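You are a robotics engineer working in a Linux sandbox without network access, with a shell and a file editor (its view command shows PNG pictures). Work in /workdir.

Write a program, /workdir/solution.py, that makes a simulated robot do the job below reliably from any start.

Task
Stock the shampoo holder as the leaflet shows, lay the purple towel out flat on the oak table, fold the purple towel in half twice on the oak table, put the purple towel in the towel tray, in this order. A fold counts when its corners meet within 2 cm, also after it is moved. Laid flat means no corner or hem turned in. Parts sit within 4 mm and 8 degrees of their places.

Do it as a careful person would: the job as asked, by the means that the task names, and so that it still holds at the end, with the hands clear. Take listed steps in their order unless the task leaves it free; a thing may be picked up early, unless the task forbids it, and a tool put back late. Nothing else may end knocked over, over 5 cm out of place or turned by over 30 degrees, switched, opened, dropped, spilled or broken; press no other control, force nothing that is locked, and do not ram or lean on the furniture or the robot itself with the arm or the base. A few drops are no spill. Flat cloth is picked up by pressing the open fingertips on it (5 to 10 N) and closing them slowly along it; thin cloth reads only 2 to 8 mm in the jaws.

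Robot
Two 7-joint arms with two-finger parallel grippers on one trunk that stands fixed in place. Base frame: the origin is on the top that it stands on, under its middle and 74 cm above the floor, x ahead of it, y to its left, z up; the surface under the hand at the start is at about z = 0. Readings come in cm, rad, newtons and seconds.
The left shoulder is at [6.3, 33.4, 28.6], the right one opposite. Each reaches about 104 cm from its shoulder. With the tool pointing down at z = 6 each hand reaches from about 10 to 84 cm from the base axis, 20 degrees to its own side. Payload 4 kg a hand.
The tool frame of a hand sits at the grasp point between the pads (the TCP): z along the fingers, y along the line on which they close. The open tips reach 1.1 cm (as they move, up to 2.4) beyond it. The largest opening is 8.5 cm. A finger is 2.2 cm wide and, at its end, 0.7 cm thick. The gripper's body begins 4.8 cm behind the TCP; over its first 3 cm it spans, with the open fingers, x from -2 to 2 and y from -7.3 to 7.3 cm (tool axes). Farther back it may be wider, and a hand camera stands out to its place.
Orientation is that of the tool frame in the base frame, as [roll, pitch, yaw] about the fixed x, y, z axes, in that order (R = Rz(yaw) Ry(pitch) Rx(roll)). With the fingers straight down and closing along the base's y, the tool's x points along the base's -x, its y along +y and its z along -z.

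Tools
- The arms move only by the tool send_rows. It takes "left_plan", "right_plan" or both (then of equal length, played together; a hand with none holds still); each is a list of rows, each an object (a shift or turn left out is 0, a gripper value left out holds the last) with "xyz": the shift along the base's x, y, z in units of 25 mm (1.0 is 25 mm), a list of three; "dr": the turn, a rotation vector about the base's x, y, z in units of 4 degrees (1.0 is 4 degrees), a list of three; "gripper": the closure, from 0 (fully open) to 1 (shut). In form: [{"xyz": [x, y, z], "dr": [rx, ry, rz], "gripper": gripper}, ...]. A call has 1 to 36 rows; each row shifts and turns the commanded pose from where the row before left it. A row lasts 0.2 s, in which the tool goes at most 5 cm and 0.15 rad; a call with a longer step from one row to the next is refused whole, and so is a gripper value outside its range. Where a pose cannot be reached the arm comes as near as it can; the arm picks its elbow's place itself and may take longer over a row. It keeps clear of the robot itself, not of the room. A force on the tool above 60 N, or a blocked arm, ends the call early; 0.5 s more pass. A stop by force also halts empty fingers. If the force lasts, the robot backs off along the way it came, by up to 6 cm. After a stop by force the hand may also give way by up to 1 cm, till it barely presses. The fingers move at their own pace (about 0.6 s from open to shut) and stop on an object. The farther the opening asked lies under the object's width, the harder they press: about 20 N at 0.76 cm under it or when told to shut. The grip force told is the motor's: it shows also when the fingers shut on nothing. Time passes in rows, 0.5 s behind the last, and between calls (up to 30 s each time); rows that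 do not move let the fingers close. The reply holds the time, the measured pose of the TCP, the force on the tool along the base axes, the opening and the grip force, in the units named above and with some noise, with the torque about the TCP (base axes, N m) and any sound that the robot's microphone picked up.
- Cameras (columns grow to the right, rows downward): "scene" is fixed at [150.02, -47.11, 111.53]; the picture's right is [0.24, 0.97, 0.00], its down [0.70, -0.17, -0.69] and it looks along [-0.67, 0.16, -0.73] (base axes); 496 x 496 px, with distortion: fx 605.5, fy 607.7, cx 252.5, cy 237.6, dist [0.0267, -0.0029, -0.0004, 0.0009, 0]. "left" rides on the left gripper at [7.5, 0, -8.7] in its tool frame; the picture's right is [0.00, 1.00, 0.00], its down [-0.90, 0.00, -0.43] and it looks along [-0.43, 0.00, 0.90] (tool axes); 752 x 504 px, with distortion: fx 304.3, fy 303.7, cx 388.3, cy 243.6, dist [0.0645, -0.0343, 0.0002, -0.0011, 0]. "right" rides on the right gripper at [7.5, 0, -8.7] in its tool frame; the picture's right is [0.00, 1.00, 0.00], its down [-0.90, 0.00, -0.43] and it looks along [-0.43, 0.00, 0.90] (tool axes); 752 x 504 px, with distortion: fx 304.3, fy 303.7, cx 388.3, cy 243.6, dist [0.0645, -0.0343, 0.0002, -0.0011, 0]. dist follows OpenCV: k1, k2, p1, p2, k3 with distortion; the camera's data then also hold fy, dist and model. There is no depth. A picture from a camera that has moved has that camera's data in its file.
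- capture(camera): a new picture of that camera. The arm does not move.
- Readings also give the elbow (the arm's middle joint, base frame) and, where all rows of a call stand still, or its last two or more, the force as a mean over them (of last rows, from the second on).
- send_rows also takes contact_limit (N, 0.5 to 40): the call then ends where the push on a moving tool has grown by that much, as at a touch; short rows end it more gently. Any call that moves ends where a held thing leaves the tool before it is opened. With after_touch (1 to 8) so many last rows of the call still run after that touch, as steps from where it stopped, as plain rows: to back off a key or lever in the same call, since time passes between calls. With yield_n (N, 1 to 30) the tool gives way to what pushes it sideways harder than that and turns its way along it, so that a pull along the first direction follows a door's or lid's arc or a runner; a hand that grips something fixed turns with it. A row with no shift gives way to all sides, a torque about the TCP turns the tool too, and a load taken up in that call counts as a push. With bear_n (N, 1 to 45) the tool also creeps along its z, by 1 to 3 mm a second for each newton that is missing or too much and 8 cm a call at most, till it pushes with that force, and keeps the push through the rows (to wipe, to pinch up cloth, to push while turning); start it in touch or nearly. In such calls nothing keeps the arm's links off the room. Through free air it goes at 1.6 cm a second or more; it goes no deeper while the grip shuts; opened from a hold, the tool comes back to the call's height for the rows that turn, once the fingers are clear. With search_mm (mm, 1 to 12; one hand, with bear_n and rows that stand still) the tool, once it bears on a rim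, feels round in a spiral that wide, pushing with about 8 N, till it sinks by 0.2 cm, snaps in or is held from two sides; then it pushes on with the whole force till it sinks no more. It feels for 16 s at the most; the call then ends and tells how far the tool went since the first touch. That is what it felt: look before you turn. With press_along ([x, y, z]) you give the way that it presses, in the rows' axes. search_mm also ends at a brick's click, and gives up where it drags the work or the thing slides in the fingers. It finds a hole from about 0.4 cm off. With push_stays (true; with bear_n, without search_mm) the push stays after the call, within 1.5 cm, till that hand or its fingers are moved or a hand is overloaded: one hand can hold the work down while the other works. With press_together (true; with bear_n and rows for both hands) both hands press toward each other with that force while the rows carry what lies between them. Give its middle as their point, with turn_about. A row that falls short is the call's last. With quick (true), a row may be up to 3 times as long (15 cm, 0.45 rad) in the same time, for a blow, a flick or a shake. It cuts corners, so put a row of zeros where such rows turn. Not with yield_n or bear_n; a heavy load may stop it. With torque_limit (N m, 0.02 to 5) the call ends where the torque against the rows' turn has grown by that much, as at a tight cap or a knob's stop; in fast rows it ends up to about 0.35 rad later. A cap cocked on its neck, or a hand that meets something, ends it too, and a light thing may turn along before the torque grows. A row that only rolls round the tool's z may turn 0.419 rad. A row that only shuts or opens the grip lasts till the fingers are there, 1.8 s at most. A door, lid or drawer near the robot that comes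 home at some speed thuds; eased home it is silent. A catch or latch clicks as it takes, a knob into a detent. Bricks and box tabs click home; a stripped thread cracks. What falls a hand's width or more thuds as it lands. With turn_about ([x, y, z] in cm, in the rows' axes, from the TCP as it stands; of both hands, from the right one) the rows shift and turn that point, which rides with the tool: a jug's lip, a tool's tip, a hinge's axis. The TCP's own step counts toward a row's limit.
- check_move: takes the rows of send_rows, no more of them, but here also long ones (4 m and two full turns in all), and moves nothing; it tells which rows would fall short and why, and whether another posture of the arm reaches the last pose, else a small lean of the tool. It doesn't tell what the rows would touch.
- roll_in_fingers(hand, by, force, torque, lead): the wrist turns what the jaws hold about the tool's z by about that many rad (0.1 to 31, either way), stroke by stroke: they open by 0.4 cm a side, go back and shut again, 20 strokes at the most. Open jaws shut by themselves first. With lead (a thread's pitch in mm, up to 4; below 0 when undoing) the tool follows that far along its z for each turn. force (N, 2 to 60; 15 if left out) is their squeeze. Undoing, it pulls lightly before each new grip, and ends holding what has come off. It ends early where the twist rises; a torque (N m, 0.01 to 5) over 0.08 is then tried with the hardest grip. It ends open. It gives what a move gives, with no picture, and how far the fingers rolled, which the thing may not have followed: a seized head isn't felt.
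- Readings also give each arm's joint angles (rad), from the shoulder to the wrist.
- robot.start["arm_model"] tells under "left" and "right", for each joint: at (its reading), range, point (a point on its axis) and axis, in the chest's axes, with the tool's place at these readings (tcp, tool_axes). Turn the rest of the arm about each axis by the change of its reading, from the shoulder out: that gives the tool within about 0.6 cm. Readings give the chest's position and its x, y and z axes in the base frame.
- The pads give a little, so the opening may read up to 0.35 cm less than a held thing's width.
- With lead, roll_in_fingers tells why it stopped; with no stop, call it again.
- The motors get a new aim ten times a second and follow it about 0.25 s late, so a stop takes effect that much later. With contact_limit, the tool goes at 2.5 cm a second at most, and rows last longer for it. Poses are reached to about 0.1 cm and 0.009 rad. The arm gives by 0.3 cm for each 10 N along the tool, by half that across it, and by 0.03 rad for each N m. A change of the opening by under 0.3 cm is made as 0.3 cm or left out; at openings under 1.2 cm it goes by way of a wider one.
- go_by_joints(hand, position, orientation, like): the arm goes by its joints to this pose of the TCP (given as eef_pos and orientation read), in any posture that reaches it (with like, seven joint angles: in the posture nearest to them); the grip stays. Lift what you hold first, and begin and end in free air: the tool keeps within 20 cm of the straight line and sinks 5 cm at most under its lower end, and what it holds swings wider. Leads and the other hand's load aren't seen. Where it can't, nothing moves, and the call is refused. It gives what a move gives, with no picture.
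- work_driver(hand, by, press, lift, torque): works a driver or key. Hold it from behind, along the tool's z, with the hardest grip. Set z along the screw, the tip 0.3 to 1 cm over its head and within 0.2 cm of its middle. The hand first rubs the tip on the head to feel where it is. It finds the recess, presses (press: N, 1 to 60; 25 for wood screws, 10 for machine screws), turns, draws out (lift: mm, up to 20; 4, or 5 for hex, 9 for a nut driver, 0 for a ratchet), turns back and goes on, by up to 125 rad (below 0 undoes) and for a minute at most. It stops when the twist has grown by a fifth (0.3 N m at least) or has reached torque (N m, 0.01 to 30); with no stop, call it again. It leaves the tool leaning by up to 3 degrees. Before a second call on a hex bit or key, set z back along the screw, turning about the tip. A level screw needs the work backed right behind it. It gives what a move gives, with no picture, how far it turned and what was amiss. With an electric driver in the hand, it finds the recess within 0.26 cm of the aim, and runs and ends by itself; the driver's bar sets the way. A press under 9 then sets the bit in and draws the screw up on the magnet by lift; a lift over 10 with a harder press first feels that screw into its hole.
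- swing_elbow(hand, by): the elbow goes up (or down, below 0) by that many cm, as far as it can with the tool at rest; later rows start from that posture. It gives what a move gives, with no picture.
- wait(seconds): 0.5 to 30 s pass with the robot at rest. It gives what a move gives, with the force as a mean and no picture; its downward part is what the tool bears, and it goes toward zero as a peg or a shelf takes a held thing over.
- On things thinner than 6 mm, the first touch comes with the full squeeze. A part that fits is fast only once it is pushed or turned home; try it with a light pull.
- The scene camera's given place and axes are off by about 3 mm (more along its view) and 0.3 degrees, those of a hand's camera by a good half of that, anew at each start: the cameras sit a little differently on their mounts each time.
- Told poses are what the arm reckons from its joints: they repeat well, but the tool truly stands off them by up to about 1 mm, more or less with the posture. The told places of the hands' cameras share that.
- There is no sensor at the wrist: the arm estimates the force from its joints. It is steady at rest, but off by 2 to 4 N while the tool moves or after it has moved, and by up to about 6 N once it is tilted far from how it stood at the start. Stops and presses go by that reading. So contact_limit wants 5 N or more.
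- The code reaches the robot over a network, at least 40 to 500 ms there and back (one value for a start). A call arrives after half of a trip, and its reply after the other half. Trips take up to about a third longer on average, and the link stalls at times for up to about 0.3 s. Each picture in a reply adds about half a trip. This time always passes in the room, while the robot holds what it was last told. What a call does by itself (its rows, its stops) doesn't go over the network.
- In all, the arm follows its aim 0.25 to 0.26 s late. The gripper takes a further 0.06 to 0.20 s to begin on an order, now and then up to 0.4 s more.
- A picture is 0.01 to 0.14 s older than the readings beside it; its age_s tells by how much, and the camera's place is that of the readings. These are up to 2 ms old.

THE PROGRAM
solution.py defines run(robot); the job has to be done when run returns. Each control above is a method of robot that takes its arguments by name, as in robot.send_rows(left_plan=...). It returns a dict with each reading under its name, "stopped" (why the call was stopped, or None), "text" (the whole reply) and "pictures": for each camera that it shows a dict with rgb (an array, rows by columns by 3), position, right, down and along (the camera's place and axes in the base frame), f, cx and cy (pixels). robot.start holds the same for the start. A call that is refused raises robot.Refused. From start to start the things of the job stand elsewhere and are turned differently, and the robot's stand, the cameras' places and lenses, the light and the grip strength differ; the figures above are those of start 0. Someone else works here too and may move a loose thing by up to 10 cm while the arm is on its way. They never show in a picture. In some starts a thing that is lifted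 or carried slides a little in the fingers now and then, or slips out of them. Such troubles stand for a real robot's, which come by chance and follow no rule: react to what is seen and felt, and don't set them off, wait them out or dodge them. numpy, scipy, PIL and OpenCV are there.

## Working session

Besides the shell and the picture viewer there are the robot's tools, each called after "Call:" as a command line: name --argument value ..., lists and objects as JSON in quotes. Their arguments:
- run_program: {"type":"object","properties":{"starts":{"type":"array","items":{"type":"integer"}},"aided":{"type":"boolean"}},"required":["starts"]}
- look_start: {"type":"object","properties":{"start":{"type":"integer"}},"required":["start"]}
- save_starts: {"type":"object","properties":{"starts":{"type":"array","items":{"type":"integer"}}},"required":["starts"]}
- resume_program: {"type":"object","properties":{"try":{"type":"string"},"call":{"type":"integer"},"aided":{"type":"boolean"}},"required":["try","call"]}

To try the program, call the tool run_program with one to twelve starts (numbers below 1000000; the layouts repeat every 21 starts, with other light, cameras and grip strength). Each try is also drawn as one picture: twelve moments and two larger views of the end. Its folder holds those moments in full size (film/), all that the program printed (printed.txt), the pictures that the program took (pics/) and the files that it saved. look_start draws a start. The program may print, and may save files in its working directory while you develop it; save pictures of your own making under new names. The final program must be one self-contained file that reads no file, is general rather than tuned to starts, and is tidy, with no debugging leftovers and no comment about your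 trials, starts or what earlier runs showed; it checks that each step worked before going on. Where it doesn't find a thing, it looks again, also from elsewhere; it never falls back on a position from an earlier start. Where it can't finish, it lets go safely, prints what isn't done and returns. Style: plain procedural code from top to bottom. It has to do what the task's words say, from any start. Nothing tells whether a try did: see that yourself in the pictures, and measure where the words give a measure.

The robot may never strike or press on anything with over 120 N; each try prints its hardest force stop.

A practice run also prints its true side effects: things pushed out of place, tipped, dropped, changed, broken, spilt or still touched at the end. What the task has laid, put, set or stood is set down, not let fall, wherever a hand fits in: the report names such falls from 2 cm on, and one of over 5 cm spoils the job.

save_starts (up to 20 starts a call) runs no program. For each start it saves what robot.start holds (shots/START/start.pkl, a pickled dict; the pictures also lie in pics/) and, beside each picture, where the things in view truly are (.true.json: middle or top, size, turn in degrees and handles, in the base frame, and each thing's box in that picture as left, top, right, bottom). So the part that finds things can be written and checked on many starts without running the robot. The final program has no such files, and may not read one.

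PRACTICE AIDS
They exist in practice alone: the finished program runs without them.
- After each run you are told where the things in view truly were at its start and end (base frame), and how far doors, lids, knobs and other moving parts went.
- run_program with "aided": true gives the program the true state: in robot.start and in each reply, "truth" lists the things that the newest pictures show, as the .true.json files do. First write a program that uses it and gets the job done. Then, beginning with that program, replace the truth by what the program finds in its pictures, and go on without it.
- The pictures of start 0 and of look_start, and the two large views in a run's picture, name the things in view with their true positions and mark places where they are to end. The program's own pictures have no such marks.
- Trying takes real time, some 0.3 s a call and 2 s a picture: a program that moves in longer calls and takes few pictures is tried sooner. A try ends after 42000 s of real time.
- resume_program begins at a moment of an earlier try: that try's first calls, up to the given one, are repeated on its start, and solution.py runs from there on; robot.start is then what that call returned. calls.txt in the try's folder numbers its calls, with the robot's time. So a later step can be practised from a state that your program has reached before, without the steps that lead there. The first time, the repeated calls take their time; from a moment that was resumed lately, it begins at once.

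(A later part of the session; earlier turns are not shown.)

```bash
cd /workdir && cat src/a_core.py
```

```text
"""Stock the shampoo holder, then flatten, fold and put away the purple towel.

Lengths are in cm, angles in rad. A pose is (position, rotation matrix) of a hand's TCP;
a path is the same pair with one more leading axis.
"""
import itertools
from collections import Counter
from contextlib import suppress

import cv2
import numpy as np
from scipy import ndimage, optimize
from scipy.spatial.transform import Rotation

HANDS = ('left', 'right')
SIDE = {'left': 1, 'right': -1}
SHOULDER = {'left': np.array([6.0, 33.0, 28.6]), 'right': np.array([6.0, -33.0, 28.6])}
UPPER_ARM, FOREARM, HAND_LENGTH = 42.08, 31.43, 30.95
CAMERA = np.array([7.5, 0.0, -8.7])
OPEN = 8.5
HEADINGS = np.radians(np.arange(0, 360, 15))
UP = np.array([0.0, 0.0, 1.0])

state = {}       # the robot and its latest readings
world = {}       # name -> (x, y, yaw) of each thing as last seen
frames = {}      # name -> (foot, rotation) of each part for the holder, with z along its axis
blocks = {}      # name -> rounded boxes (x, y, yaw, half length, half width, radius, top) to keep clear of
stocked = set()  # the parts that sit in the holder
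lost = set()     # the parts that have to be looked for
random = np.random.default_rng(0)


class Trouble(Exception):
    """A step did not go as planned."""


class Spoiled(Trouble):
    """The folds are not good enough, so the towel has to be laid out anew."""


# ---------------------------------------------------------------- geometry

def wrap(angle):
    return (angle + np.pi) % (2 * np.pi) - np.pi


def length(v):
    return np.linalg.norm(v, axis=-1)


def unit(v):
    return v / np.maximum(length(v), 1e-9)[..., None]


def direction(angle):
    return np.stack([np.cos(angle), np.sin(angle)], -1)


def bearing(v):
    return np.arctan2(v[..., 1], v[..., 0])


def normal(v):
    return np.stack([-v[..., 1], v[..., 0]], -1)


def at_height(xy, z):
    xy = np.asarray(xy, float)[..., :2]
    return np.concatenate([xy, np.broadcast_to(z, xy.shape[:-1])[..., None]], -1)


def placed(place, points):
    """Points given in a thing's own frame, in the base frame."""
    points = np.array(points, float)
    axis = direction(place[2])
    points[..., :2] = place[:2] + points[..., :1] * axis + points[..., 1:2] * normal(axis)
    return points


def rectangle(size):
    return np.array([[1, 1], [-1, 1], [-1, -1], [1, -1]]) * np.array(size) / 2


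def turned(vector):
    return Rotation.from_rotvec(vector).as_matrix()


def tool(heading, tilt=0.0, roll=0.0):
    """Fingers down, camera facing along heading; tilt swings the fingers forward, roll to the left."""
    return Rotation.from_euler('ZXY', [heading, roll, np.pi - tilt]).as_matrix()


def heading_of(rotation):
    return bearing(rotation[..., :2, 1]) - np.pi / 2


def fingertip(opening):
    """How far the tips reach beyond the TCP at this opening."""
    return 5.7 * np.sqrt(1 - ((opening / 2 - 0.6) / 5.7) ** 2) - 3.3


# ---------------------------------------------------------------- reach and clearance

def pose(hand):
    reading = state['reading']
    rotation = Rotation.from_euler('xyz', reading[hand + '_orientation']).as_matrix()
    return np.array(reading[hand + '_eef_pos'], float), rotation


def opening(hand):
    return state['reading'][hand + '_width']


def force(hand):
    return np.array(state['reading'][hand + '_force'], float)


def posture(hand, position, rotation):
    """Elbow, wrist, shoulder-to-wrist span, wrist bend and wrist twist with the elbow up."""
    axis = rotation[..., 2]
    wrist = position - HAND_LENGTH * axis
    span = length(wrist - SHOULDER[hand])
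    along = unit(wrist - SHOULDER[hand])
    ahead = np.clip((UPPER_ARM ** 2 - FOREARM ** 2 + span ** 2) / (2 * span), 0, UPPER_ARM)[..., None]
    elbow = SHOULDER[hand] + ahead * along + np.sqrt(UPPER_ARM ** 2 - ahead ** 2) * unit(UP - along[..., 2:] * along)
    forearm = unit(wrist - elbow)
    bend = np.arccos(np.clip((forearm * axis).sum(-1), -1, 1))
    hinge = np.cross(forearm, axis)
    twist = np.arctan2((hinge * rotation[..., 0]).sum(-1), (hinge * rotation[..., 1]).sum(-1))
    return elbow, wrist, span, bend, -twist % (2 * np.pi)


def slack(hand, position, rotation):
    """How far inside the arm's limits each pose lies, roughly in cm; below 0 it is out of reach."""
    _, wrist, span, bend, twist = posture(hand, position, rotation)
    offset = wrist - SHOULDER[hand]
    return np.minimum.reduce([71.5 - span, span - 26.0, 30 * (1.97 - bend), 30 * (bend - 0.3),
                              20 * (np.pi - 0.3 - abs(twist - np.pi)),
                              length(offset[..., :2]) - 14.0, 20 * (2.4 - abs(bearing(offset)))])


def hand_spheres(width):
    """Spheres (x, y, z, radius) in the tool frame that cover fingers, body, camera and wrist."""
    tip = fingertip(width)
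    half = [(0.55, width / 2 + 0.35, tip - 0.6, 0.6), (-0.55, width / 2 + 0.35, tip - 0.6, 0.6),
            (0, width / 2 + 0.4, tip - 2.2, 1.15), (0, width / 2 + 0.9, tip - 4.2, 1.6),
            (0, 0.25 * width + 3.2, -4.6, 1.7), (0, 0.12 * width + 4.3, -6.8, 2.1), (0, 1.6, -6.8, 2.1),
            (7.8, 3.0, -10.2, 2.3)]
    middle = [(7.8, 0, -10.2, 2.3), (5.0, 0, -12.5, 2.5), (0, 0, -11.0, 4.2)]
    middle += [(0, 0, -z, 4.7) for z in (15, 19, 23, 27, 31)]
    return np.array(half + [(x, -y, z, r) for x, y, z, r in half] + middle)


def spheres(hand, position, rotation, width, load=None):
    """Centres and radii for hand, load and arm at each pose, and how many of them are not on the arm.

    A load is rows of (x, y, z in the tool frame, drop straight down from there, radius)."""
    own = np.insert(hand_spheres(width), 3, 0.0, axis=1)
    own = own if load is None else np.vstack([own, load])
    centres = position[..., None, :] + own[:, :3] @ np.swapaxes(rotation, -1, -2) - own[:, 3:4] * UP
    elbow, wrist = (joint[..., None, :] for joint in posture(hand, position, rotation)[:2])
    forearm = wrist + (elbow - wrist) * np.linspace(0.2, 1, 5)[:, None]
    upper_arm = elbow + (SHOULDER[hand] - elbow) * np.linspace(0.12, 0.84, 7)[:, None]
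    return np.concatenate([centres, forearm, upper_arm], -2), np.r_[own[:, 4], [4.8] * 5, [5.0] * 7], len(own)


def box_distance(points, boxes):
    """Distance of each point from the nearest of the rounded boxes."""
    x, y, yaw, half_x, half_y, radius, top = np.array(boxes, float).T
    dx, dy = points[..., :1] - x, points[..., 1:2] - y
    a = abs(dx * np.cos(yaw) + dy * np.sin(yaw)) - half_x
    b = abs(dy * np.cos(yaw) - dx * np.sin(yaw)) - half_y
    side = np.hypot(np.maximum(a, 0), np.maximum(b, 0)) + np.minimum(np.maximum(a, b), 0) - radius
    above = points[..., 2:] - top
    return (np.hypot(np.maximum(side, 0), np.maximum(above, 0)) + np.minimum(np.maximum(side, above), 0)).min(-1)


def stand_boxes(hands=HANDS):
    """The robot's camera post and the feet of the given arms."""
    feet = [(*SHOULDER[hand][:2], 0, 0, 0, 5.5, 35) for hand in hands]
    return [(0, 0, 0, 0, 0, 6.0, 16), (0, 0, 0, 0, 0, 3.5, 150)] + feet


def other(hand):
    return HANDS[1 - HANDS.index(hand)]


def arms_apart(first, second):
    gaps = length(first[0][..., :, None, :] - second[0][..., None, :, :]) - first[1][:, None] - second[1]
    return gaps.min((-1, -2))


def clearance(hand, path, width, load=None, ignore=(), alone=False):
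    """The least gap to things, the stand and (unless alone) the other arm at each pose."""
    centres, radii, count = spheres(hand, *path, width, load)
    boxes = stand_boxes([other(hand)]) + [box for name in blocks if name not in ignore for box in blocks[name]]
    gap = (box_distance(centres, boxes) - radii).min(-1)
    gap = np.minimum(gap, (box_distance(centres, stand_boxes([hand])[-1:]) - radii)[..., :count].min(-1))
    gap = np.minimum(gap, (centres[..., 2] - radii)[..., radii > 2].min(-1))
    if not alone:
        resting = spheres(other(hand), *pose(other(hand)), opening(other(hand)))
        gap = np.minimum(gap, arms_apart((centres, radii), resting) - 3.0)
    return gap


def leaned(hand, position, rotation, wanted=1.0):
    """The pose leaned outward or inward just enough to be within reach."""
    angles = np.array(sorted(np.arange(-0.6, 1.25, 0.05), key=abs))
    axis = at_height(-normal(unit((position - SHOULDER[hand])[:2])), 0.0)
    options = turned(angles[:, None] * axis) @ rotation
    room = slack(hand, position[None], options)
    return position, options[np.argmax(np.minimum(room, wanted))]


# ---------------------------------------------------------------- motion

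def through(routes, step=4.0):
    """Paths of equal length through the way poses of each hand, none turning past the wrist's stop."""
    paths = {hand: ([], []) for hand in routes}
    for leg in range(len(next(iter(routes.values()))) - 1):
        moves, count = {}, 1
        for hand, poses in routes.items():
            ends = poses[leg:leg + 2]
            joints = [posture(hand, *end) for end in ends]
            start, goal = (bearing(wrist - SHOULDER[hand]) + twist for _, wrist, _, _, twist in joints)
            spin = goal - start + wrap(heading_of(ends[1][1]) - heading_of(ends[0][1]) - goal + start)
            rest = Rotation.from_matrix(turned(-spin * UP) @ ends[1][1] @ ends[0][1].T).as_rotvec()
            moves[hand] = spin, rest
            count = max(count, length(ends[1][0] - ends[0][0]) / step, np.hypot(spin, length(rest)) / 0.135)
        share = np.linspace(0, 1, int(np.ceil(count)) + 1)[1:, None]
        for hand, (spin, rest) in moves.items():
            (start, rotation), (goal, _) = routes[hand][leg:leg + 2]
            paths[hand][0].append(start + share * (goal - start))
            paths[hand][1].append(turned(share * spin * UP) @ turned(share * rest) @ rotation)
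    return {hand: (np.concatenate(path[0]), np.concatenate(path[1])) for hand, path in paths.items()}


def path_through(hand, poses, step=4.0):
    return through({hand: poses}, step)[hand]


def call(control, **arguments):
    try:
        reply = getattr(state['robot'], control)(**arguments)
    except state['robot'].Refused as refusal:
        raise Trouble(f'{control} was refused: {refusal}')
    if 'left_eef_pos' in reply:
        state['reading'] = reply
    return reply


def play(paths, widths=None, **options):
    """Sends the paths, with an opening for each row if given; tells whether they ran to their end."""
    plans = {}
    for hand, (positions, rotations) in paths.items():
        here, facing = pose(hand)
        shifts = np.diff(np.vstack([here, positions]), axis=0) / 2.5
        before = np.concatenate([facing[None], rotations[:-1]])
        turns = Rotation.from_matrix(rotations @ np.swapaxes(before, 1, 2)).as_rotvec(degrees=True) / 4
        plans[hand] = [{'xyz': shift.tolist(), 'dr': turn.tolist()} for shift, turn in zip(shifts, turns)]
        if widths is not None:
            for row, width in zip(plans[hand], np.broadcast_to(widths, len(shifts))):
                row['gripper'] = float(np.clip(1 - width / OPEN, 0, 1))
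    for first in range(0, len(next(iter(plans.values()))), 36):
        reply = call('send_rows', **{hand + '_plan': rows[first:first + 36] for hand, rows in plans.items()}, **options)
        for hand, (positions, rotations) in paths.items():
            here, facing = pose(hand)
            last = min(first + 36, len(positions)) - 1
            astray = Rotation.from_matrix(facing @ rotations[last].T).magnitude()
            if reply['stopped'] or length(here - positions[last]) > 1.5 or astray > 0.12:
                return False
    return True


def move(routes, step=3.0, width=None, **options):
    """Moves each hand straight from where it is through its way poses."""
    return play(through({hand: [pose(hand)] + poses for hand, poses in routes.items()}, step), width, **options)


def set_opening(hands, width):
    row = {'gripper': float(np.clip(1 - width / OPEN, 0, 1))}
    call('send_rows', **{hand + '_plan': [row] for hand in hands})


def detours(hand, start, goal):
    """Ever more roundabout lists of way poses between two poses."""
    def lifted(end, height, shift=(0.0, 0.0)):
        return leaned(hand, at_height(end[0][:2] + shift, max(height, end[0][2])), end[1])

    yield []
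    for height in (10, 16, 22, 28, 34, 40, 46):
        yield [lifted(start, height), lifted(goal, height)]
    for _ in range(250):
        height = random.uniform(12, 48)
        positions, rotations = path_through(hand, [start, goal])
        middle = (start[0] + goal[0]) / 2, rotations[len(rotations) // 2]
        yield [lifted(start, random.uniform(0, height), random.normal(0, 3, 2)),
               lifted(middle, height, random.normal(0, 14, 2)),
               lifted(goal, random.uniform(0, height), random.normal(0, 3, 2))]


def route(hand, start, goal, width, load=None, ignore=(), step=4.0):
    """A path that is within reach and clear of everything, or None."""
    ends = np.array([start[0], goal[0]]), np.array([start[1], goal[1]])
    end_gaps, end_slack = clearance(hand, ends, width, load, ignore), slack(hand, *ends)
    if arms_apart(spheres(hand, *goal, width), spheres(other(hand), *pose(other(hand)), opening(other(hand)))) < 1.5:
        return None
    for ways in detours(hand, start, goal):
        positions, rotations = path = path_through(hand, [start] + ways + [goal], min(step, 2.5))
        if slack(hand, *path).min() < min(0, end_slack.min() - 0.3):
            continue
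        from_ends = length(positions[:, None] - ends[0])
        needed = np.minimum(2.5, (end_gaps - 0.3 + 0.2 * from_ends).min(1))
        if (clearance(hand, path, width, load, ignore) >= needed).all():
            return path_through(hand, [start] + ways + [goal], step)
    return None


def raise_elbow(hand):
    """The elbow drifts sideways as the wrist turns; this brings it back to the top, where all plans assume it."""
    off = posture(hand, *pose(hand))[0] - state['reading'][hand + '_elbow']
    if length(off) > 9:
        t = state['reading']['clock']
        call('swing_elbow', hand=hand, by=float(off[2] + 1))
        log('   elbow', r1(off), r1(posture(hand, *pose(hand))[0] - state['reading'][hand + '_elbow']), r1(state['reading']['clock'] - t))


def travel(hand, goal, width=None, load=None, ignore=(), step=4.0):
    """Takes a hand round all obstacles to a pose, setting its opening on the way if one is given."""
    path = route(hand, pose(hand), goal, max(opening(hand), width or 0), load, ignore, step)
    if path is None:
        raise Trouble(f'the {hand} hand has no free way')
    for first in range(0, len(path[0]), 14):
        raise_elbow(hand)
        if not play({hand: [part[first:first + 14] for part in path]}, width):
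            raise Trouble(f'the {hand} hand did not arrive')
    raise_elbow(hand)


def overhead(hand, azimuth, radius=42.0, height=42.0, tilt=-0.45):
    """A high pose, its azimuth counted toward the arm's own side."""
    azimuth *= SIDE[hand]
    return at_height(SHOULDER[hand][:2] + radius * direction(azimuth), height), tool(azimuth + np.pi, tilt)


def contorted(hand):
    """Whether the shoulder has swung through to its other posture, which lies close to the joints' stops."""
    return abs(state['reading'][hand + '_joint angles'][2]) > 1.6


def park(hand):
    goal = overhead(hand, 0.7, radius=38.0, height=38.0, tilt=-0.2)
    if length(pose(hand)[0] - goal[0]) > 1:
        travel(hand, goal, OPEN)
    if contorted(hand):
        log('   contorted', hand)
        straighten(hand, goal)


def straighten(hand, goal):
    """Lifts a hand clear, then goes to a high pose in the elbow-up posture that all plans assume."""
    position, rotation = pose(hand)
    if position[2] < 36:
        inward = unit(position - SHOULDER[hand])[:2] * np.clip(length((position - SHOULDER[hand])[:2]) - 55, 0, 6)
        move({hand: [(at_height(position[:2] - inward, 37.0), rotation)]})
    elbow, wrist, span, bend, twist = posture(hand, *goal)
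    flex = np.arccos((span ** 2 - UPPER_ARM ** 2 - FOREARM ** 2) / (2 * UPPER_ARM * FOREARM))
    joints = [-SIDE[hand] * bearing(wrist - SHOULDER[hand]), np.arccos(unit(elbow - SHOULDER[hand])[2]),
              0, flex, 0, bend, SIDE[hand] * (np.pi - twist)]
    call('go_by_joints', hand=hand, position=goal[0].tolist(), like=[float(angle) for angle in joints],
         orientation=Rotation.from_matrix(goal[1]).as_euler('xyz').tolist())


def draw_back():
    """Takes both hands up and out of the way, by their joints if no planned way gets them there."""
    for hand in sorted(HANDS, key=lambda hand: -pose(hand)[0][2]):
        try:
            park(hand)
        except Trouble:
            with suppress(Trouble):
                straighten(hand, overhead(hand, *SURVEY[0]))
```

```bash
cd /workdir && cat src/b_see.py
```

```text
# ---------------------------------------------------------------- the things of the job

TABLE, TRAY, LEAFLET, HOLDER = (119.0, 73.5), (20.0, 29.0), (42.0, 19.3), (17.4, 13.8)
LEAFLET_TOP = (-4.3, 26.5)
PLATE = 0.8

# In the leaflet's order. Sections are (radius, bottom, top), and the crown is the one best seen from above.
# A grip is (width, height) and a ring (outer radius, top); a part settles upright from the given lean.
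# Seats are in the holder's frame, which has its label at -y.
BOTTLE = dict(sections=[(1.85, 0.2, 8.1), (1.37, 8.1, 11.2)], coloured=(2.5, 5.0, 8.0), crown=('pale', 1),
              grip=(3.75, 6.8), ring=(2.4, 3.0), settles=0.05)
PARTS = {
    'shampoo bottle': dict(BOTTLE, colour='teal', seat=(-5.92, 3.58)),
    'rinse bottle': dict(BOTTLE, colour='pink', seat=(0.0, 3.58)),
    'tonic bottle': dict(BOTTLE, colour='green', seat=(5.92, 3.58)),
    'mask tub': dict(sections=[(2.3, 0.1, 3.1), (2.47, 3.1, 3.9)], coloured=(4.0,), crown=('yellow', 1),
                     grip=(4.9, 3.1), ring=(2.9, 2.2), settles=0.4, colour='yellow', seat=(-3.9, -2.88)),
    'scalp brush': dict(sections=[(2.55, 0.74, 1.34), (1.45, 1.34, 4.44)], coloured=(2.0, 4.0), crown=('orange', 0),
                        grip=(3.0, 3.7), ring=(3.05, 2.2), settles=0.5, colour='orange', seat=(3.9, -2.88)),
}
# Range of hue in degrees and least saturation, in the plane of log(red / green) and log(blue / green).
COLOURS = {'teal': (150, 215, 0.35), 'pink': (-8, 36, 0.25), 'green': (-140, -102, 0.5),
           'yellow': (-101, -80, 0.45), 'orange': (-80, -30, 0.68), 'purple': (31, 90, 0.15)}
SURVEY = [(0.8, 44, 44, -0.55), (0.2, 50, 44, -0.55), (-0.45, 50, 44, -0.55), (-0.45, 46, 38, 0.0), (0.3, 46, 38, 0.0)]
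SLIDE = np.eye(6)[:2]
CELL = 0.5
GRID = np.stack(np.meshgrid(np.arange(-50, 110, CELL), np.arange(-100, 100, CELL)), -1)


# ---------------------------------------------------------------- pictures

def ramp(value, middle, width):
    return np.clip(0.5 + (value - middle) / width, 0, 1).astype(np.float32)


def project(view, points):
    """Pixel places of points; those behind the camera or far outside its field land off the picture."""
    x, y, z = np.moveaxis((points - view['position']) @ view['axes'].T, -1, 0)
    x, y = x / np.maximum(z, 1e-3), y / np.maximum(z, 1e-3)
    far = (x * x + y * y > 2.4) | (z < 1)
    x, y = np.where(far, 0, x), np.where(far, 0, y)
    k1, k2, p1, p2, k3 = view['dist']
    r = x * x + y * y
    gain = 1 + r * (k1 + r * (k2 + r * k3))
    column = view['f'] * (x * gain + 2 * p1 * x * y + p2 * (r + 2 * x * x)) + view['cx']
    row = view['fy'] * (y * gain + p1 * (r + 2 * y * y) + 2 * p2 * x * y) + view['cy']
    return np.where(far[..., None], -50.0, np.stack([column, row], -1))


def sample(view, layer, points):
    """A layer's values where the points show in the view, and whether they show there."""
    pixels = np.moveaxis(project(view, points)[..., ::-1], -1, 0)
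    return [ndimage.map_coordinates(view[name], pixels, order=order) for name, order in ((layer, 1), ('usable', 0))]


def blank_out(view, points):
    """Marks the convex outline of some points as unusable."""
    local = (points - view['position']) @ view['axes'].T
    pixels = local[:, :2] / np.maximum(local[:, 2:], 0.3) * view['f'] * 1.015 + (view['cx'], view['cy'])
    cv2.fillConvexPoly(view['usable'], cv2.convexHull(np.clip(pixels, -9999, 9999).astype(np.int32)), 0)


def digest(camera, picture):
    """A picture as a view: the camera's data and one layer, from 0 to 1, for each kind of surface."""
    view = {key: picture[key] for key in ('f', 'cx', 'cy')}
    view.update(camera=camera, fy=picture.get('fy', picture['f']), dist=picture.get('dist', np.zeros(5)),
                axes=np.array([picture[key] for key in ('right', 'down', 'along')], float))
    view['position'] = np.array(picture['position'], float) + state.get(('mount', camera), np.zeros(3)) @ view['axes']
    rgb = cv2.GaussianBlur(np.asarray(picture['rgb'], np.float32), (0, 0), 0.7) + 6
    red, blue = np.log(rgb[..., 0] / rgb[..., 1]), np.log(rgb[..., 2] / rgb[..., 1])
    light = rgb.max(-1)
    wood = (red > 0.05) & (red < 0.5) & (blue < -0.27) & (blue > -0.6) & (light > 90)
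    oak_red, oak_blue, oak_light = [np.median(x[wood]) for x in (red, blue, light)] if wood.sum() > 500 else (0.23, -0.38, 190)
    red = red - np.clip(oak_red + 0.6 * oak_blue, -0.05, 0.12)
    hue, saturation = np.degrees(np.arctan2(blue, red)), np.hypot(red, blue)
    for name, (low, high, least) in COLOURS.items():
        off = abs((hue - (low + high) / 2 + 180) % 360 - 180)
        view[name] = ramp(-off, (low - high) / 2, 8) * ramp(saturation, least, 0.3 * least) * ramp(light, 35, 20)
    view['dark'] = ramp(-light, -0.55 * oak_light, 0.3 * oak_light) * ramp(-saturation, -0.4, 0.15) * ramp(blue, 0.5 * oak_blue, 0.15)
    view['pale'] = ramp(light, 0.5 * oak_light, 0.2 * oak_light) * ramp(-saturation, -0.18, 0.08)
    view['oak'] = (ramp(-blue, -0.62 * oak_blue, 0.08) * ramp(red, 0.0, 0.06) * ramp(light, 0.35 * oak_light, 20)
                   * (1 - view['yellow']) * (1 - view['orange']))
    view['thing'] = 1 - view['oak']
    view['light'], view['rgb'] = light / oak_light, rgb
    view['edge'] = np.sqrt(sum(slope ** 2 for slope in np.gradient(np.sqrt(rgb), axis=(0, 1))).sum(-1))
    view['usable'] = np.ones(light.shape, np.float32)
    if camera in HANDS:
        (position, rotation), width = pose(camera), opening(camera)
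        tip = fingertip(width) + 0.2
        finger = [(x * across, y, z) for x in (-1, 1) for across, z, sides in
                  ((1.3, tip, (width / 2 - 0.2, width / 2 + 1.0)), (1.7, tip - 4, (width / 2 - 0.3, width / 2 + 2.4)),
                   (2.3, -5.5, (1.0, 7.8))) for y in sides]
        palm = [(x, y, z) for x in (-2.3, 2.3) for y in (-9, 9) for z in (-4.7, -9)]
        for corners in (np.array(finger), np.array(finger) * (1, -1, 1), np.array(palm)):
            blank_out(view, position + corners @ rotation.T)
    return view


def without(view, names):
    """The view with the leaflet's print, the holder's rings or some parts left out."""
    view = dict(view, usable=view['usable'].copy())
    for name in names:
        if name == 'leaflet':
            blank_out(view, placed(world[name], leaflet_card()))
        for x, y, _, _, _, radius, top in blocks.get(name, []):
            if radius > 0:
                rim = (x, y) + (radius + 0.15) * direction(np.linspace(0, 2 * np.pi, 16, endpoint=False))
                blank_out(view, np.vstack([at_height(rim, 0.0), at_height(rim, top + 0.2)]))
    return view


def look(camera):
    return digest(camera, call('capture', camera=camera)['pictures'][camera])


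def from_above(views, layer, height=0.0):
    """A layer on the map's grid: its mean and its greatest value over the views, and where any of them sees."""
    values, seen = np.moveaxis([sample(view, layer, at_height(GRID, height)) for view in views], 1, 0)
    return (values * seen).sum(0) / np.maximum(seen.sum(0), 1), (values * seen).max(0), seen.max(0)


def within(place, size, points=GRID):
    """How far each point lies inside a rectangle."""
    offset, axis = points[..., :2] - place[:2], direction(place[2])
    return np.minimum(size[0] / 2 - abs(offset @ axis), size[1] / 2 - abs(offset @ normal(axis)))


def find_rectangle(inside, around, size, border=3.0):
    """The place of the rectangle that best covers one map and is bordered by another, and its score up to 1."""
    side = int(np.hypot(*GRID.shape[:2]))
    core, inner, outer = [tuple(2 * int((extent / 2 + more) / CELL) + 1 for extent in size) for more in (-border, 0, border)]

    def band(image, small, large):
        return (np.prod(large) * cv2.blur(image, large) - np.prod(small) * cv2.blur(image, small)) / (np.prod(large) - np.prod(small))

    best = (-np.inf, None)
    for yaw in np.radians(np.arange(0, 180, 3)):
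        axes = np.array([direction(yaw), normal(direction(yaw))]).T
        mapping = np.c_[axes, np.array(GRID.shape[1::-1]) / 2 - axes @ (side / 2, side / 2)]
        first, second = [cv2.warpAffine(image.astype(np.float32), mapping, (side, side), flags=cv2.WARP_INVERSE_MAP)
                         for image in (inside, around)]
        score = (cv2.blur(first, inner) + band(first, core, inner) + 2 * band(second, inner, outer)) / 4
        _, top, _, cell = cv2.minMaxLoc(score)
        if top > best[0]:
            best = (top, np.r_[GRID[0, 0] + CELL * (mapping @ (*cell, 1)), yaw])
    return best[1], best[0]


def polygon_outline(corners, spacing=1.0):
    """The outline of a flat polygon: from any eye, its points, their tangents and their outward directions."""
    points, tangents = [], []
    for start, end in zip(corners, np.roll(corners, -1, 0)):
        shares = np.linspace(0.08, 0.92, int(length(end - start) / spacing))[:, None]
        points.append(start + shares * (end - start))
        tangents.append(np.tile(unit(end - start), (len(shares), 1)))
    points, tangents = np.concatenate(points), np.concatenate(tangents)
    return lambda eye: (points, tangents, points - corners.mean(0))


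def in_sections(points, sections, margin):
    """Which points lie in a stack of cylinders along z, grown by a margin."""
    across, along = length(points[..., :2]), points[..., 2]
    return np.any([(across < radius + margin) & (along > bottom - margin) & (along < top + margin)
                   for radius, bottom, top in sections], 0)


def round_outline(sections):
    """The outline of such a stack, which depends on the eye."""
    def outline(eye):
        pieces = []
        for radius, bottom, top in sections:
            graze = np.arccos(min(radius / length(eye[:2]), 1.0))
            angles = np.linspace(-np.pi, np.pi, 48, endpoint=False)
            near_end, far_end = (top, bottom) if eye[2] > (top + bottom) / 2 else (bottom, top)
            heights = np.where((abs(angles) < graze) & ((eye[2] > top) | (eye[2] < bottom)), far_end, near_end)
            flank = np.arange(bottom, top, 0.3) if graze > 0.3 else np.zeros(0)
            radial = direction(bearing(eye) + np.r_[angles, [graze] * len(flank), [-graze] * len(flank)])
            points = at_height(radius * radial, np.r_[heights, flank, flank])
            tangents = np.vstack([at_height(normal(radial[:len(angles)]), 0.0), np.tile(UP, (2 * len(flank), 1))])
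            pieces.append((points, tangents, points - (top + bottom) / 2 * UP))
        points, tangents, outward = map(np.concatenate, zip(*pieces))
        rays = eye + (points - eye) * np.linspace(0.5, 1.6, 220)[:, None, None]
        free = ~in_sections(rays, sections, -0.03).any(0)
        return points[free], tangents[free], outward[free]
    return outline


def fit_outline(views, layer, frame, outline, freedoms, coarse, fine):
    """Moves a frame (origin, rotation) till the thing's outline lies where the layer falls off.

    Freedoms are the allowed motions, each a shift and a turn. Returns the frame and the mean fall, up to 1."""
    (origin, rotation), quality = frame, 0.0
    for band in np.geomspace(coarse, fine, 10):
        steps, found = np.linspace(-band, band, 21), []
        for view in views:
            points, tangents, outward = (part @ rotation.T for part in outline((view['position'] - origin) @ rotation))
            across = unit(np.cross(origin + points - view['position'], tangents))
            across *= np.sign((across * outward).sum(1, keepdims=True))
            probes = origin + points + steps[:, None, None] * across
            values, seen = sample(view, layer, probes)
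            falls = np.maximum(values[:-2] - values[2:], 0) ** 2 if band > 0.33 else sample(view, 'edge', probes[1:-1])[0] ** 4
            offsets = steps[1:-1] @ falls / (falls.sum(0) + 1e-12)
            strength = np.maximum(values[:7].mean(0) - values[-7:].mean(0), 0)
            motion = np.c_[across, np.cross(points, across)] @ freedoms.T
            found.append(np.c_[offsets, strength, length(points), motion][seen.min(0) > 0])
        found = np.concatenate(found)
        if len(found) < 10:
            return frame, 0.0
        offsets, strength, motion, change = found[:, 0], found[:, 1], found[:, 3:], np.zeros(len(freedoms))
        damping = 0.02 * np.diag(length(freedoms[:, :3]) ** 2 + (found[:, 2].mean() * length(freedoms[:, 3:])) ** 2)
        for scale in (1.0, 0.5, 0.25, 0.25):
            weights = strength / (1 + ((offsets - motion @ change) / (scale * band)) ** 2) ** 2
            change = np.linalg.solve(motion.T * weights @ motion + damping, motion.T * weights @ offsets)
        twist = change @ freedoms
        origin, rotation = origin + twist[:3], turned(twist[3:]) @ rotation
        quality = max(quality, strength.mean()) if band < 2.2 * fine else 0.0
    return (origin, rotation), quality


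def fit_place(views, layer, place, corners, coarse, fine):
    """The same for a flat polygon on a thing that can slide and turn on the table."""
    frame = at_height(place, 0.0), turned(place[2] * UP)
    outline = polygon_outline(corners, np.ptp(corners[:, 0]) / 40)
    (origin, rotation), quality = fit_outline(views, layer, frame, outline, np.eye(6)[[0, 1, 5]], coarse, fine)
    return np.r_[origin[:2], bearing(rotation[:, 0])], quality


# ---------------------------------------------------------------- finding the things

def note(name, place):
    """Records where a thing stands and the room that it takes."""
    place = world[name] = np.array(place, float)

    def box(centre, size, top):
        return (*placed(place, centre), place[2], size[0] / 2, size[1] / 2, 0, top)

    if name == 'holder':
        blocks[name] = [box((0, 0), HOLDER, PLATE)] + [(*seat(part), 0, 0, 0, *PARTS[part]['ring']) for part in PARTS]
        for part in stocked:
            note_part(part, upright(seat(part), PLATE))
    elif name == 'tray':
        rims = [box((side * (TRAY[0] / 2 - 0.3), 0), (0.6, TRAY[1]), 2.2) for side in (-1, 1)]
        blocks[name] = rims + [box((0, side * (TRAY[1] / 2 - 0.3)), (TRAY[0], 0.6), 2.2) for side in (-1, 1)]
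    elif name == 'leaflet':
        fronts = np.linspace(LEAFLET[1] / 2, LEAFLET_TOP[0], 9)[:-1]
        tops = np.linspace(0, LEAFLET_TOP[1], 9)[1:]
        blocks[name] = [box((0, (front - 6.0) / 2), (LEAFLET[0], front + 6.0), top) for front, top in zip(fronts, tops)]
        blocks[name].append(box((0, 0), LEAFLET, 2.0))


def note_part(name, frame):
    frames[name] = frame
    origin, axis = frame[0], frame[1][:, 2]
    sine = length(axis[:2])
    blocks[name] = [(*(origin + (bottom + top) / 2 * axis)[:2], bearing(axis), sine * (top - bottom) / 2, 0, radius + 0.1,
                     origin[2] + max(bottom * axis[2], top * axis[2]) + sine * radius + 0.3)
                    for radius, bottom, top in PARTS[name]['sections']]


def seat(name):
    return placed(world['holder'], PARTS[name]['seat'])


def upright(place, height=0.0):
    return at_height(place, height), np.eye(3)


def leaflet_card():
    x, foot, (back, top) = LEAFLET[0] / 2, LEAFLET[1] / 2, LEAFLET_TOP
    return np.array([(x, foot, 0), (-x, foot, 0), (-x, back, top), (x, back, top)])


def find_furniture(views):
    """Finds table, tray, leaflet and holder."""
    oak, bare, seen = from_above(views, 'oak')
    table, _ = find_rectangle(oak, 1 - oak, TABLE)
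    note('table', fit_place(views[:-1], 'oak', table, at_height(rectangle(TABLE), 0.0), 3.0, 1.0)[0])
    on_table = within(world['table'], TABLE) > 0
    bare = bare * on_table
    covered = (1 - bare) * on_table * (1 - from_above(views, 'purple')[0])
    tray, tray_score = find_rectangle(covered * from_above(views, 'pale')[0], bare, TRAY)
    covered = covered * (within(tray, TRAY) < -1)
    leaflet, leaflet_score = find_rectangle(covered, bare, LEAFLET)
    guesses = [(*placed(leaflet, (shift, 0)), leaflet[2] + flip) for shift in (-5, 0, 5) for flip in (0, np.pi)]
    fits = [fit_place(views, 'thing', guess, leaflet_card(), 4.0, 1.2) for guess in guesses]
    leaflet = max(fits, key=lambda fit: fit[1])[0]
    covered = covered * (within(leaflet, LEAFLET) < -1)
    holder, holder_score = find_rectangle(covered * from_above(views, 'dark')[0], bare, HOLDER, 2.0)
    log('scores', r1([tray_score, leaflet_score, holder_score], 2))
    if min(tray_score, leaflet_score, holder_score) < 0.55:
        raise Trouble('the tray, the leaflet or the holder was not found')
    note('leaflet', leaflet)
    note('tray', fit_place(views, 'thing', tray, at_height(rectangle(TRAY), 2.2), 2.5, 1.0)[0])
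    note('holder', fit_place(views, 'dark', holder, at_height(rectangle(HOLDER), PLATE), 1.5, 0.8)[0])


def fit_part(views, name, frame, freedoms, coarse=1.5):
    """Fits a part's frame, at its foot with z along its axis, to the views."""
    views = [dict(without(view, ['leaflet']), own=np.maximum(view[PARTS[name]['colour']], view['pale'])) for view in views]
    return fit_outline(views, 'own', frame, round_outline(PARTS[name]['sections']), freedoms, coarse, 0.2)


def fit_crown(view, name, frame):
    """Where exactly an upright part stands, from a view straight down on it."""
    layer, section = PARTS[name]['crown']
    return fit_outline([view], layer, frame, round_outline([PARTS[name]['sections'][section]]), SLIDE, 0.7, 0.2)


def spot_part(views, name):
    """The place on the table over which the views agree best on a part's colour, and that agreement."""
    part, views = PARTS[name], [without(view, ['leaflet']) for view in views]
    on_table, score = within(world['table'], TABLE) > -2, np.zeros(GRID.shape[:2])
    points = np.array([at_height(GRID[on_table], height) for height in part['coloured']])
    values, seen = np.moveaxis([sample(view, part['colour'], points) for view in views], 1, 0)
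    score[on_table] = (values * seen).sum((0, 1)) / (seen.sum((0, 1)) + 0.5 * len(points))
    score = ndimage.uniform_filter(score, 5)
    return GRID[np.unravel_index(score.argmax(), score.shape)], score.max()


def tour(scatter=0.0):
    """Views of the whole table from both hands and from the fixed camera."""
    views, shift = [], random.normal(0, scatter)
    for hand in ('right', 'left'):
        for azimuth, radius, height, tilt in SURVEY:
            try:
                travel(hand, overhead(hand, azimuth + shift, radius, height, tilt), OPEN)
                views.append(look(hand))
            except Trouble:
                draw_back()
        park(hand)
    return views + [look('scene')]


def survey():
    """Looks the table over, from other places too if need be, and notes where everything stands."""
    for hand in HANDS:
        straighten(hand, overhead(hand, *SURVEY[0]))
    for scatter in (0.0, 0.2, 0.2, 0.3):
        with suppress(Trouble):
            views = tour(scatter)
            find_furniture(views)
            spot_towel(views)
            for name in PARTS:
                place, score = spot_part(views, name)
                log('spot', name, r1(place), r1(score, 2))
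                note_part(name, fit_part(views, name, upright(place), SLIDE)[0])
                if score < 0.25:
                    lost.add(name)
            return
    raise Trouble('the things of the job were not all found')


def hand_near(place):
    """The hand that is best placed to look at a place; the other one gets out of the way."""
    hand = min(HANDS, key=lambda hand: abs(length(place[:2] - SHOULDER[hand][:2]) - 45) - 8 * (('mount', hand) in state))
    park(other(hand))
    return hand


def viewpoint(hand, target, height, headings=HEADINGS, tilts=(-0.25, -0.45, -0.05, -0.65)):
    """A free pose, near to the present one, with the hand's camera at a height straight above a point."""
    angles = np.array([(heading, tilt) for tilt in tilts for heading in headings])
    rotations = np.array([tool(*pair) for pair in angles])
    positions = at_height(target, height) - rotations @ CAMERA
    room = np.minimum(slack(hand, positions, rotations), clearance(hand, (positions, rotations), OPEN) - 2)
    twists = posture(hand, positions, rotations)[4] - posture(hand, *pose(hand))[4]
    best = np.argmax(3 * np.minimum(room, 1.0) - 0.3 * abs(twists) - 2 * abs(angles[:, 1] - tilts[0]))
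    return (positions[best], rotations[best]) if room[best] > 0 else None


def look_down(hand, target, height, **choices):
    """A view from straight above a point, taken from higher up or nearer by if need be."""
    inward = unit(SHOULDER[hand][:2] - target[:2])
    for shift, rise in ((0, 0), (0, 6), (5, 0), (0, 14), (10, 6), (-8, 10), (20, 14)):
        goal = viewpoint(hand, target[:2] + shift * inward, height + rise, **choices)
        if goal is not None:
            travel(hand, goal, OPEN)
            return look(hand)
    raise Trouble('no viewpoint is within reach')
```

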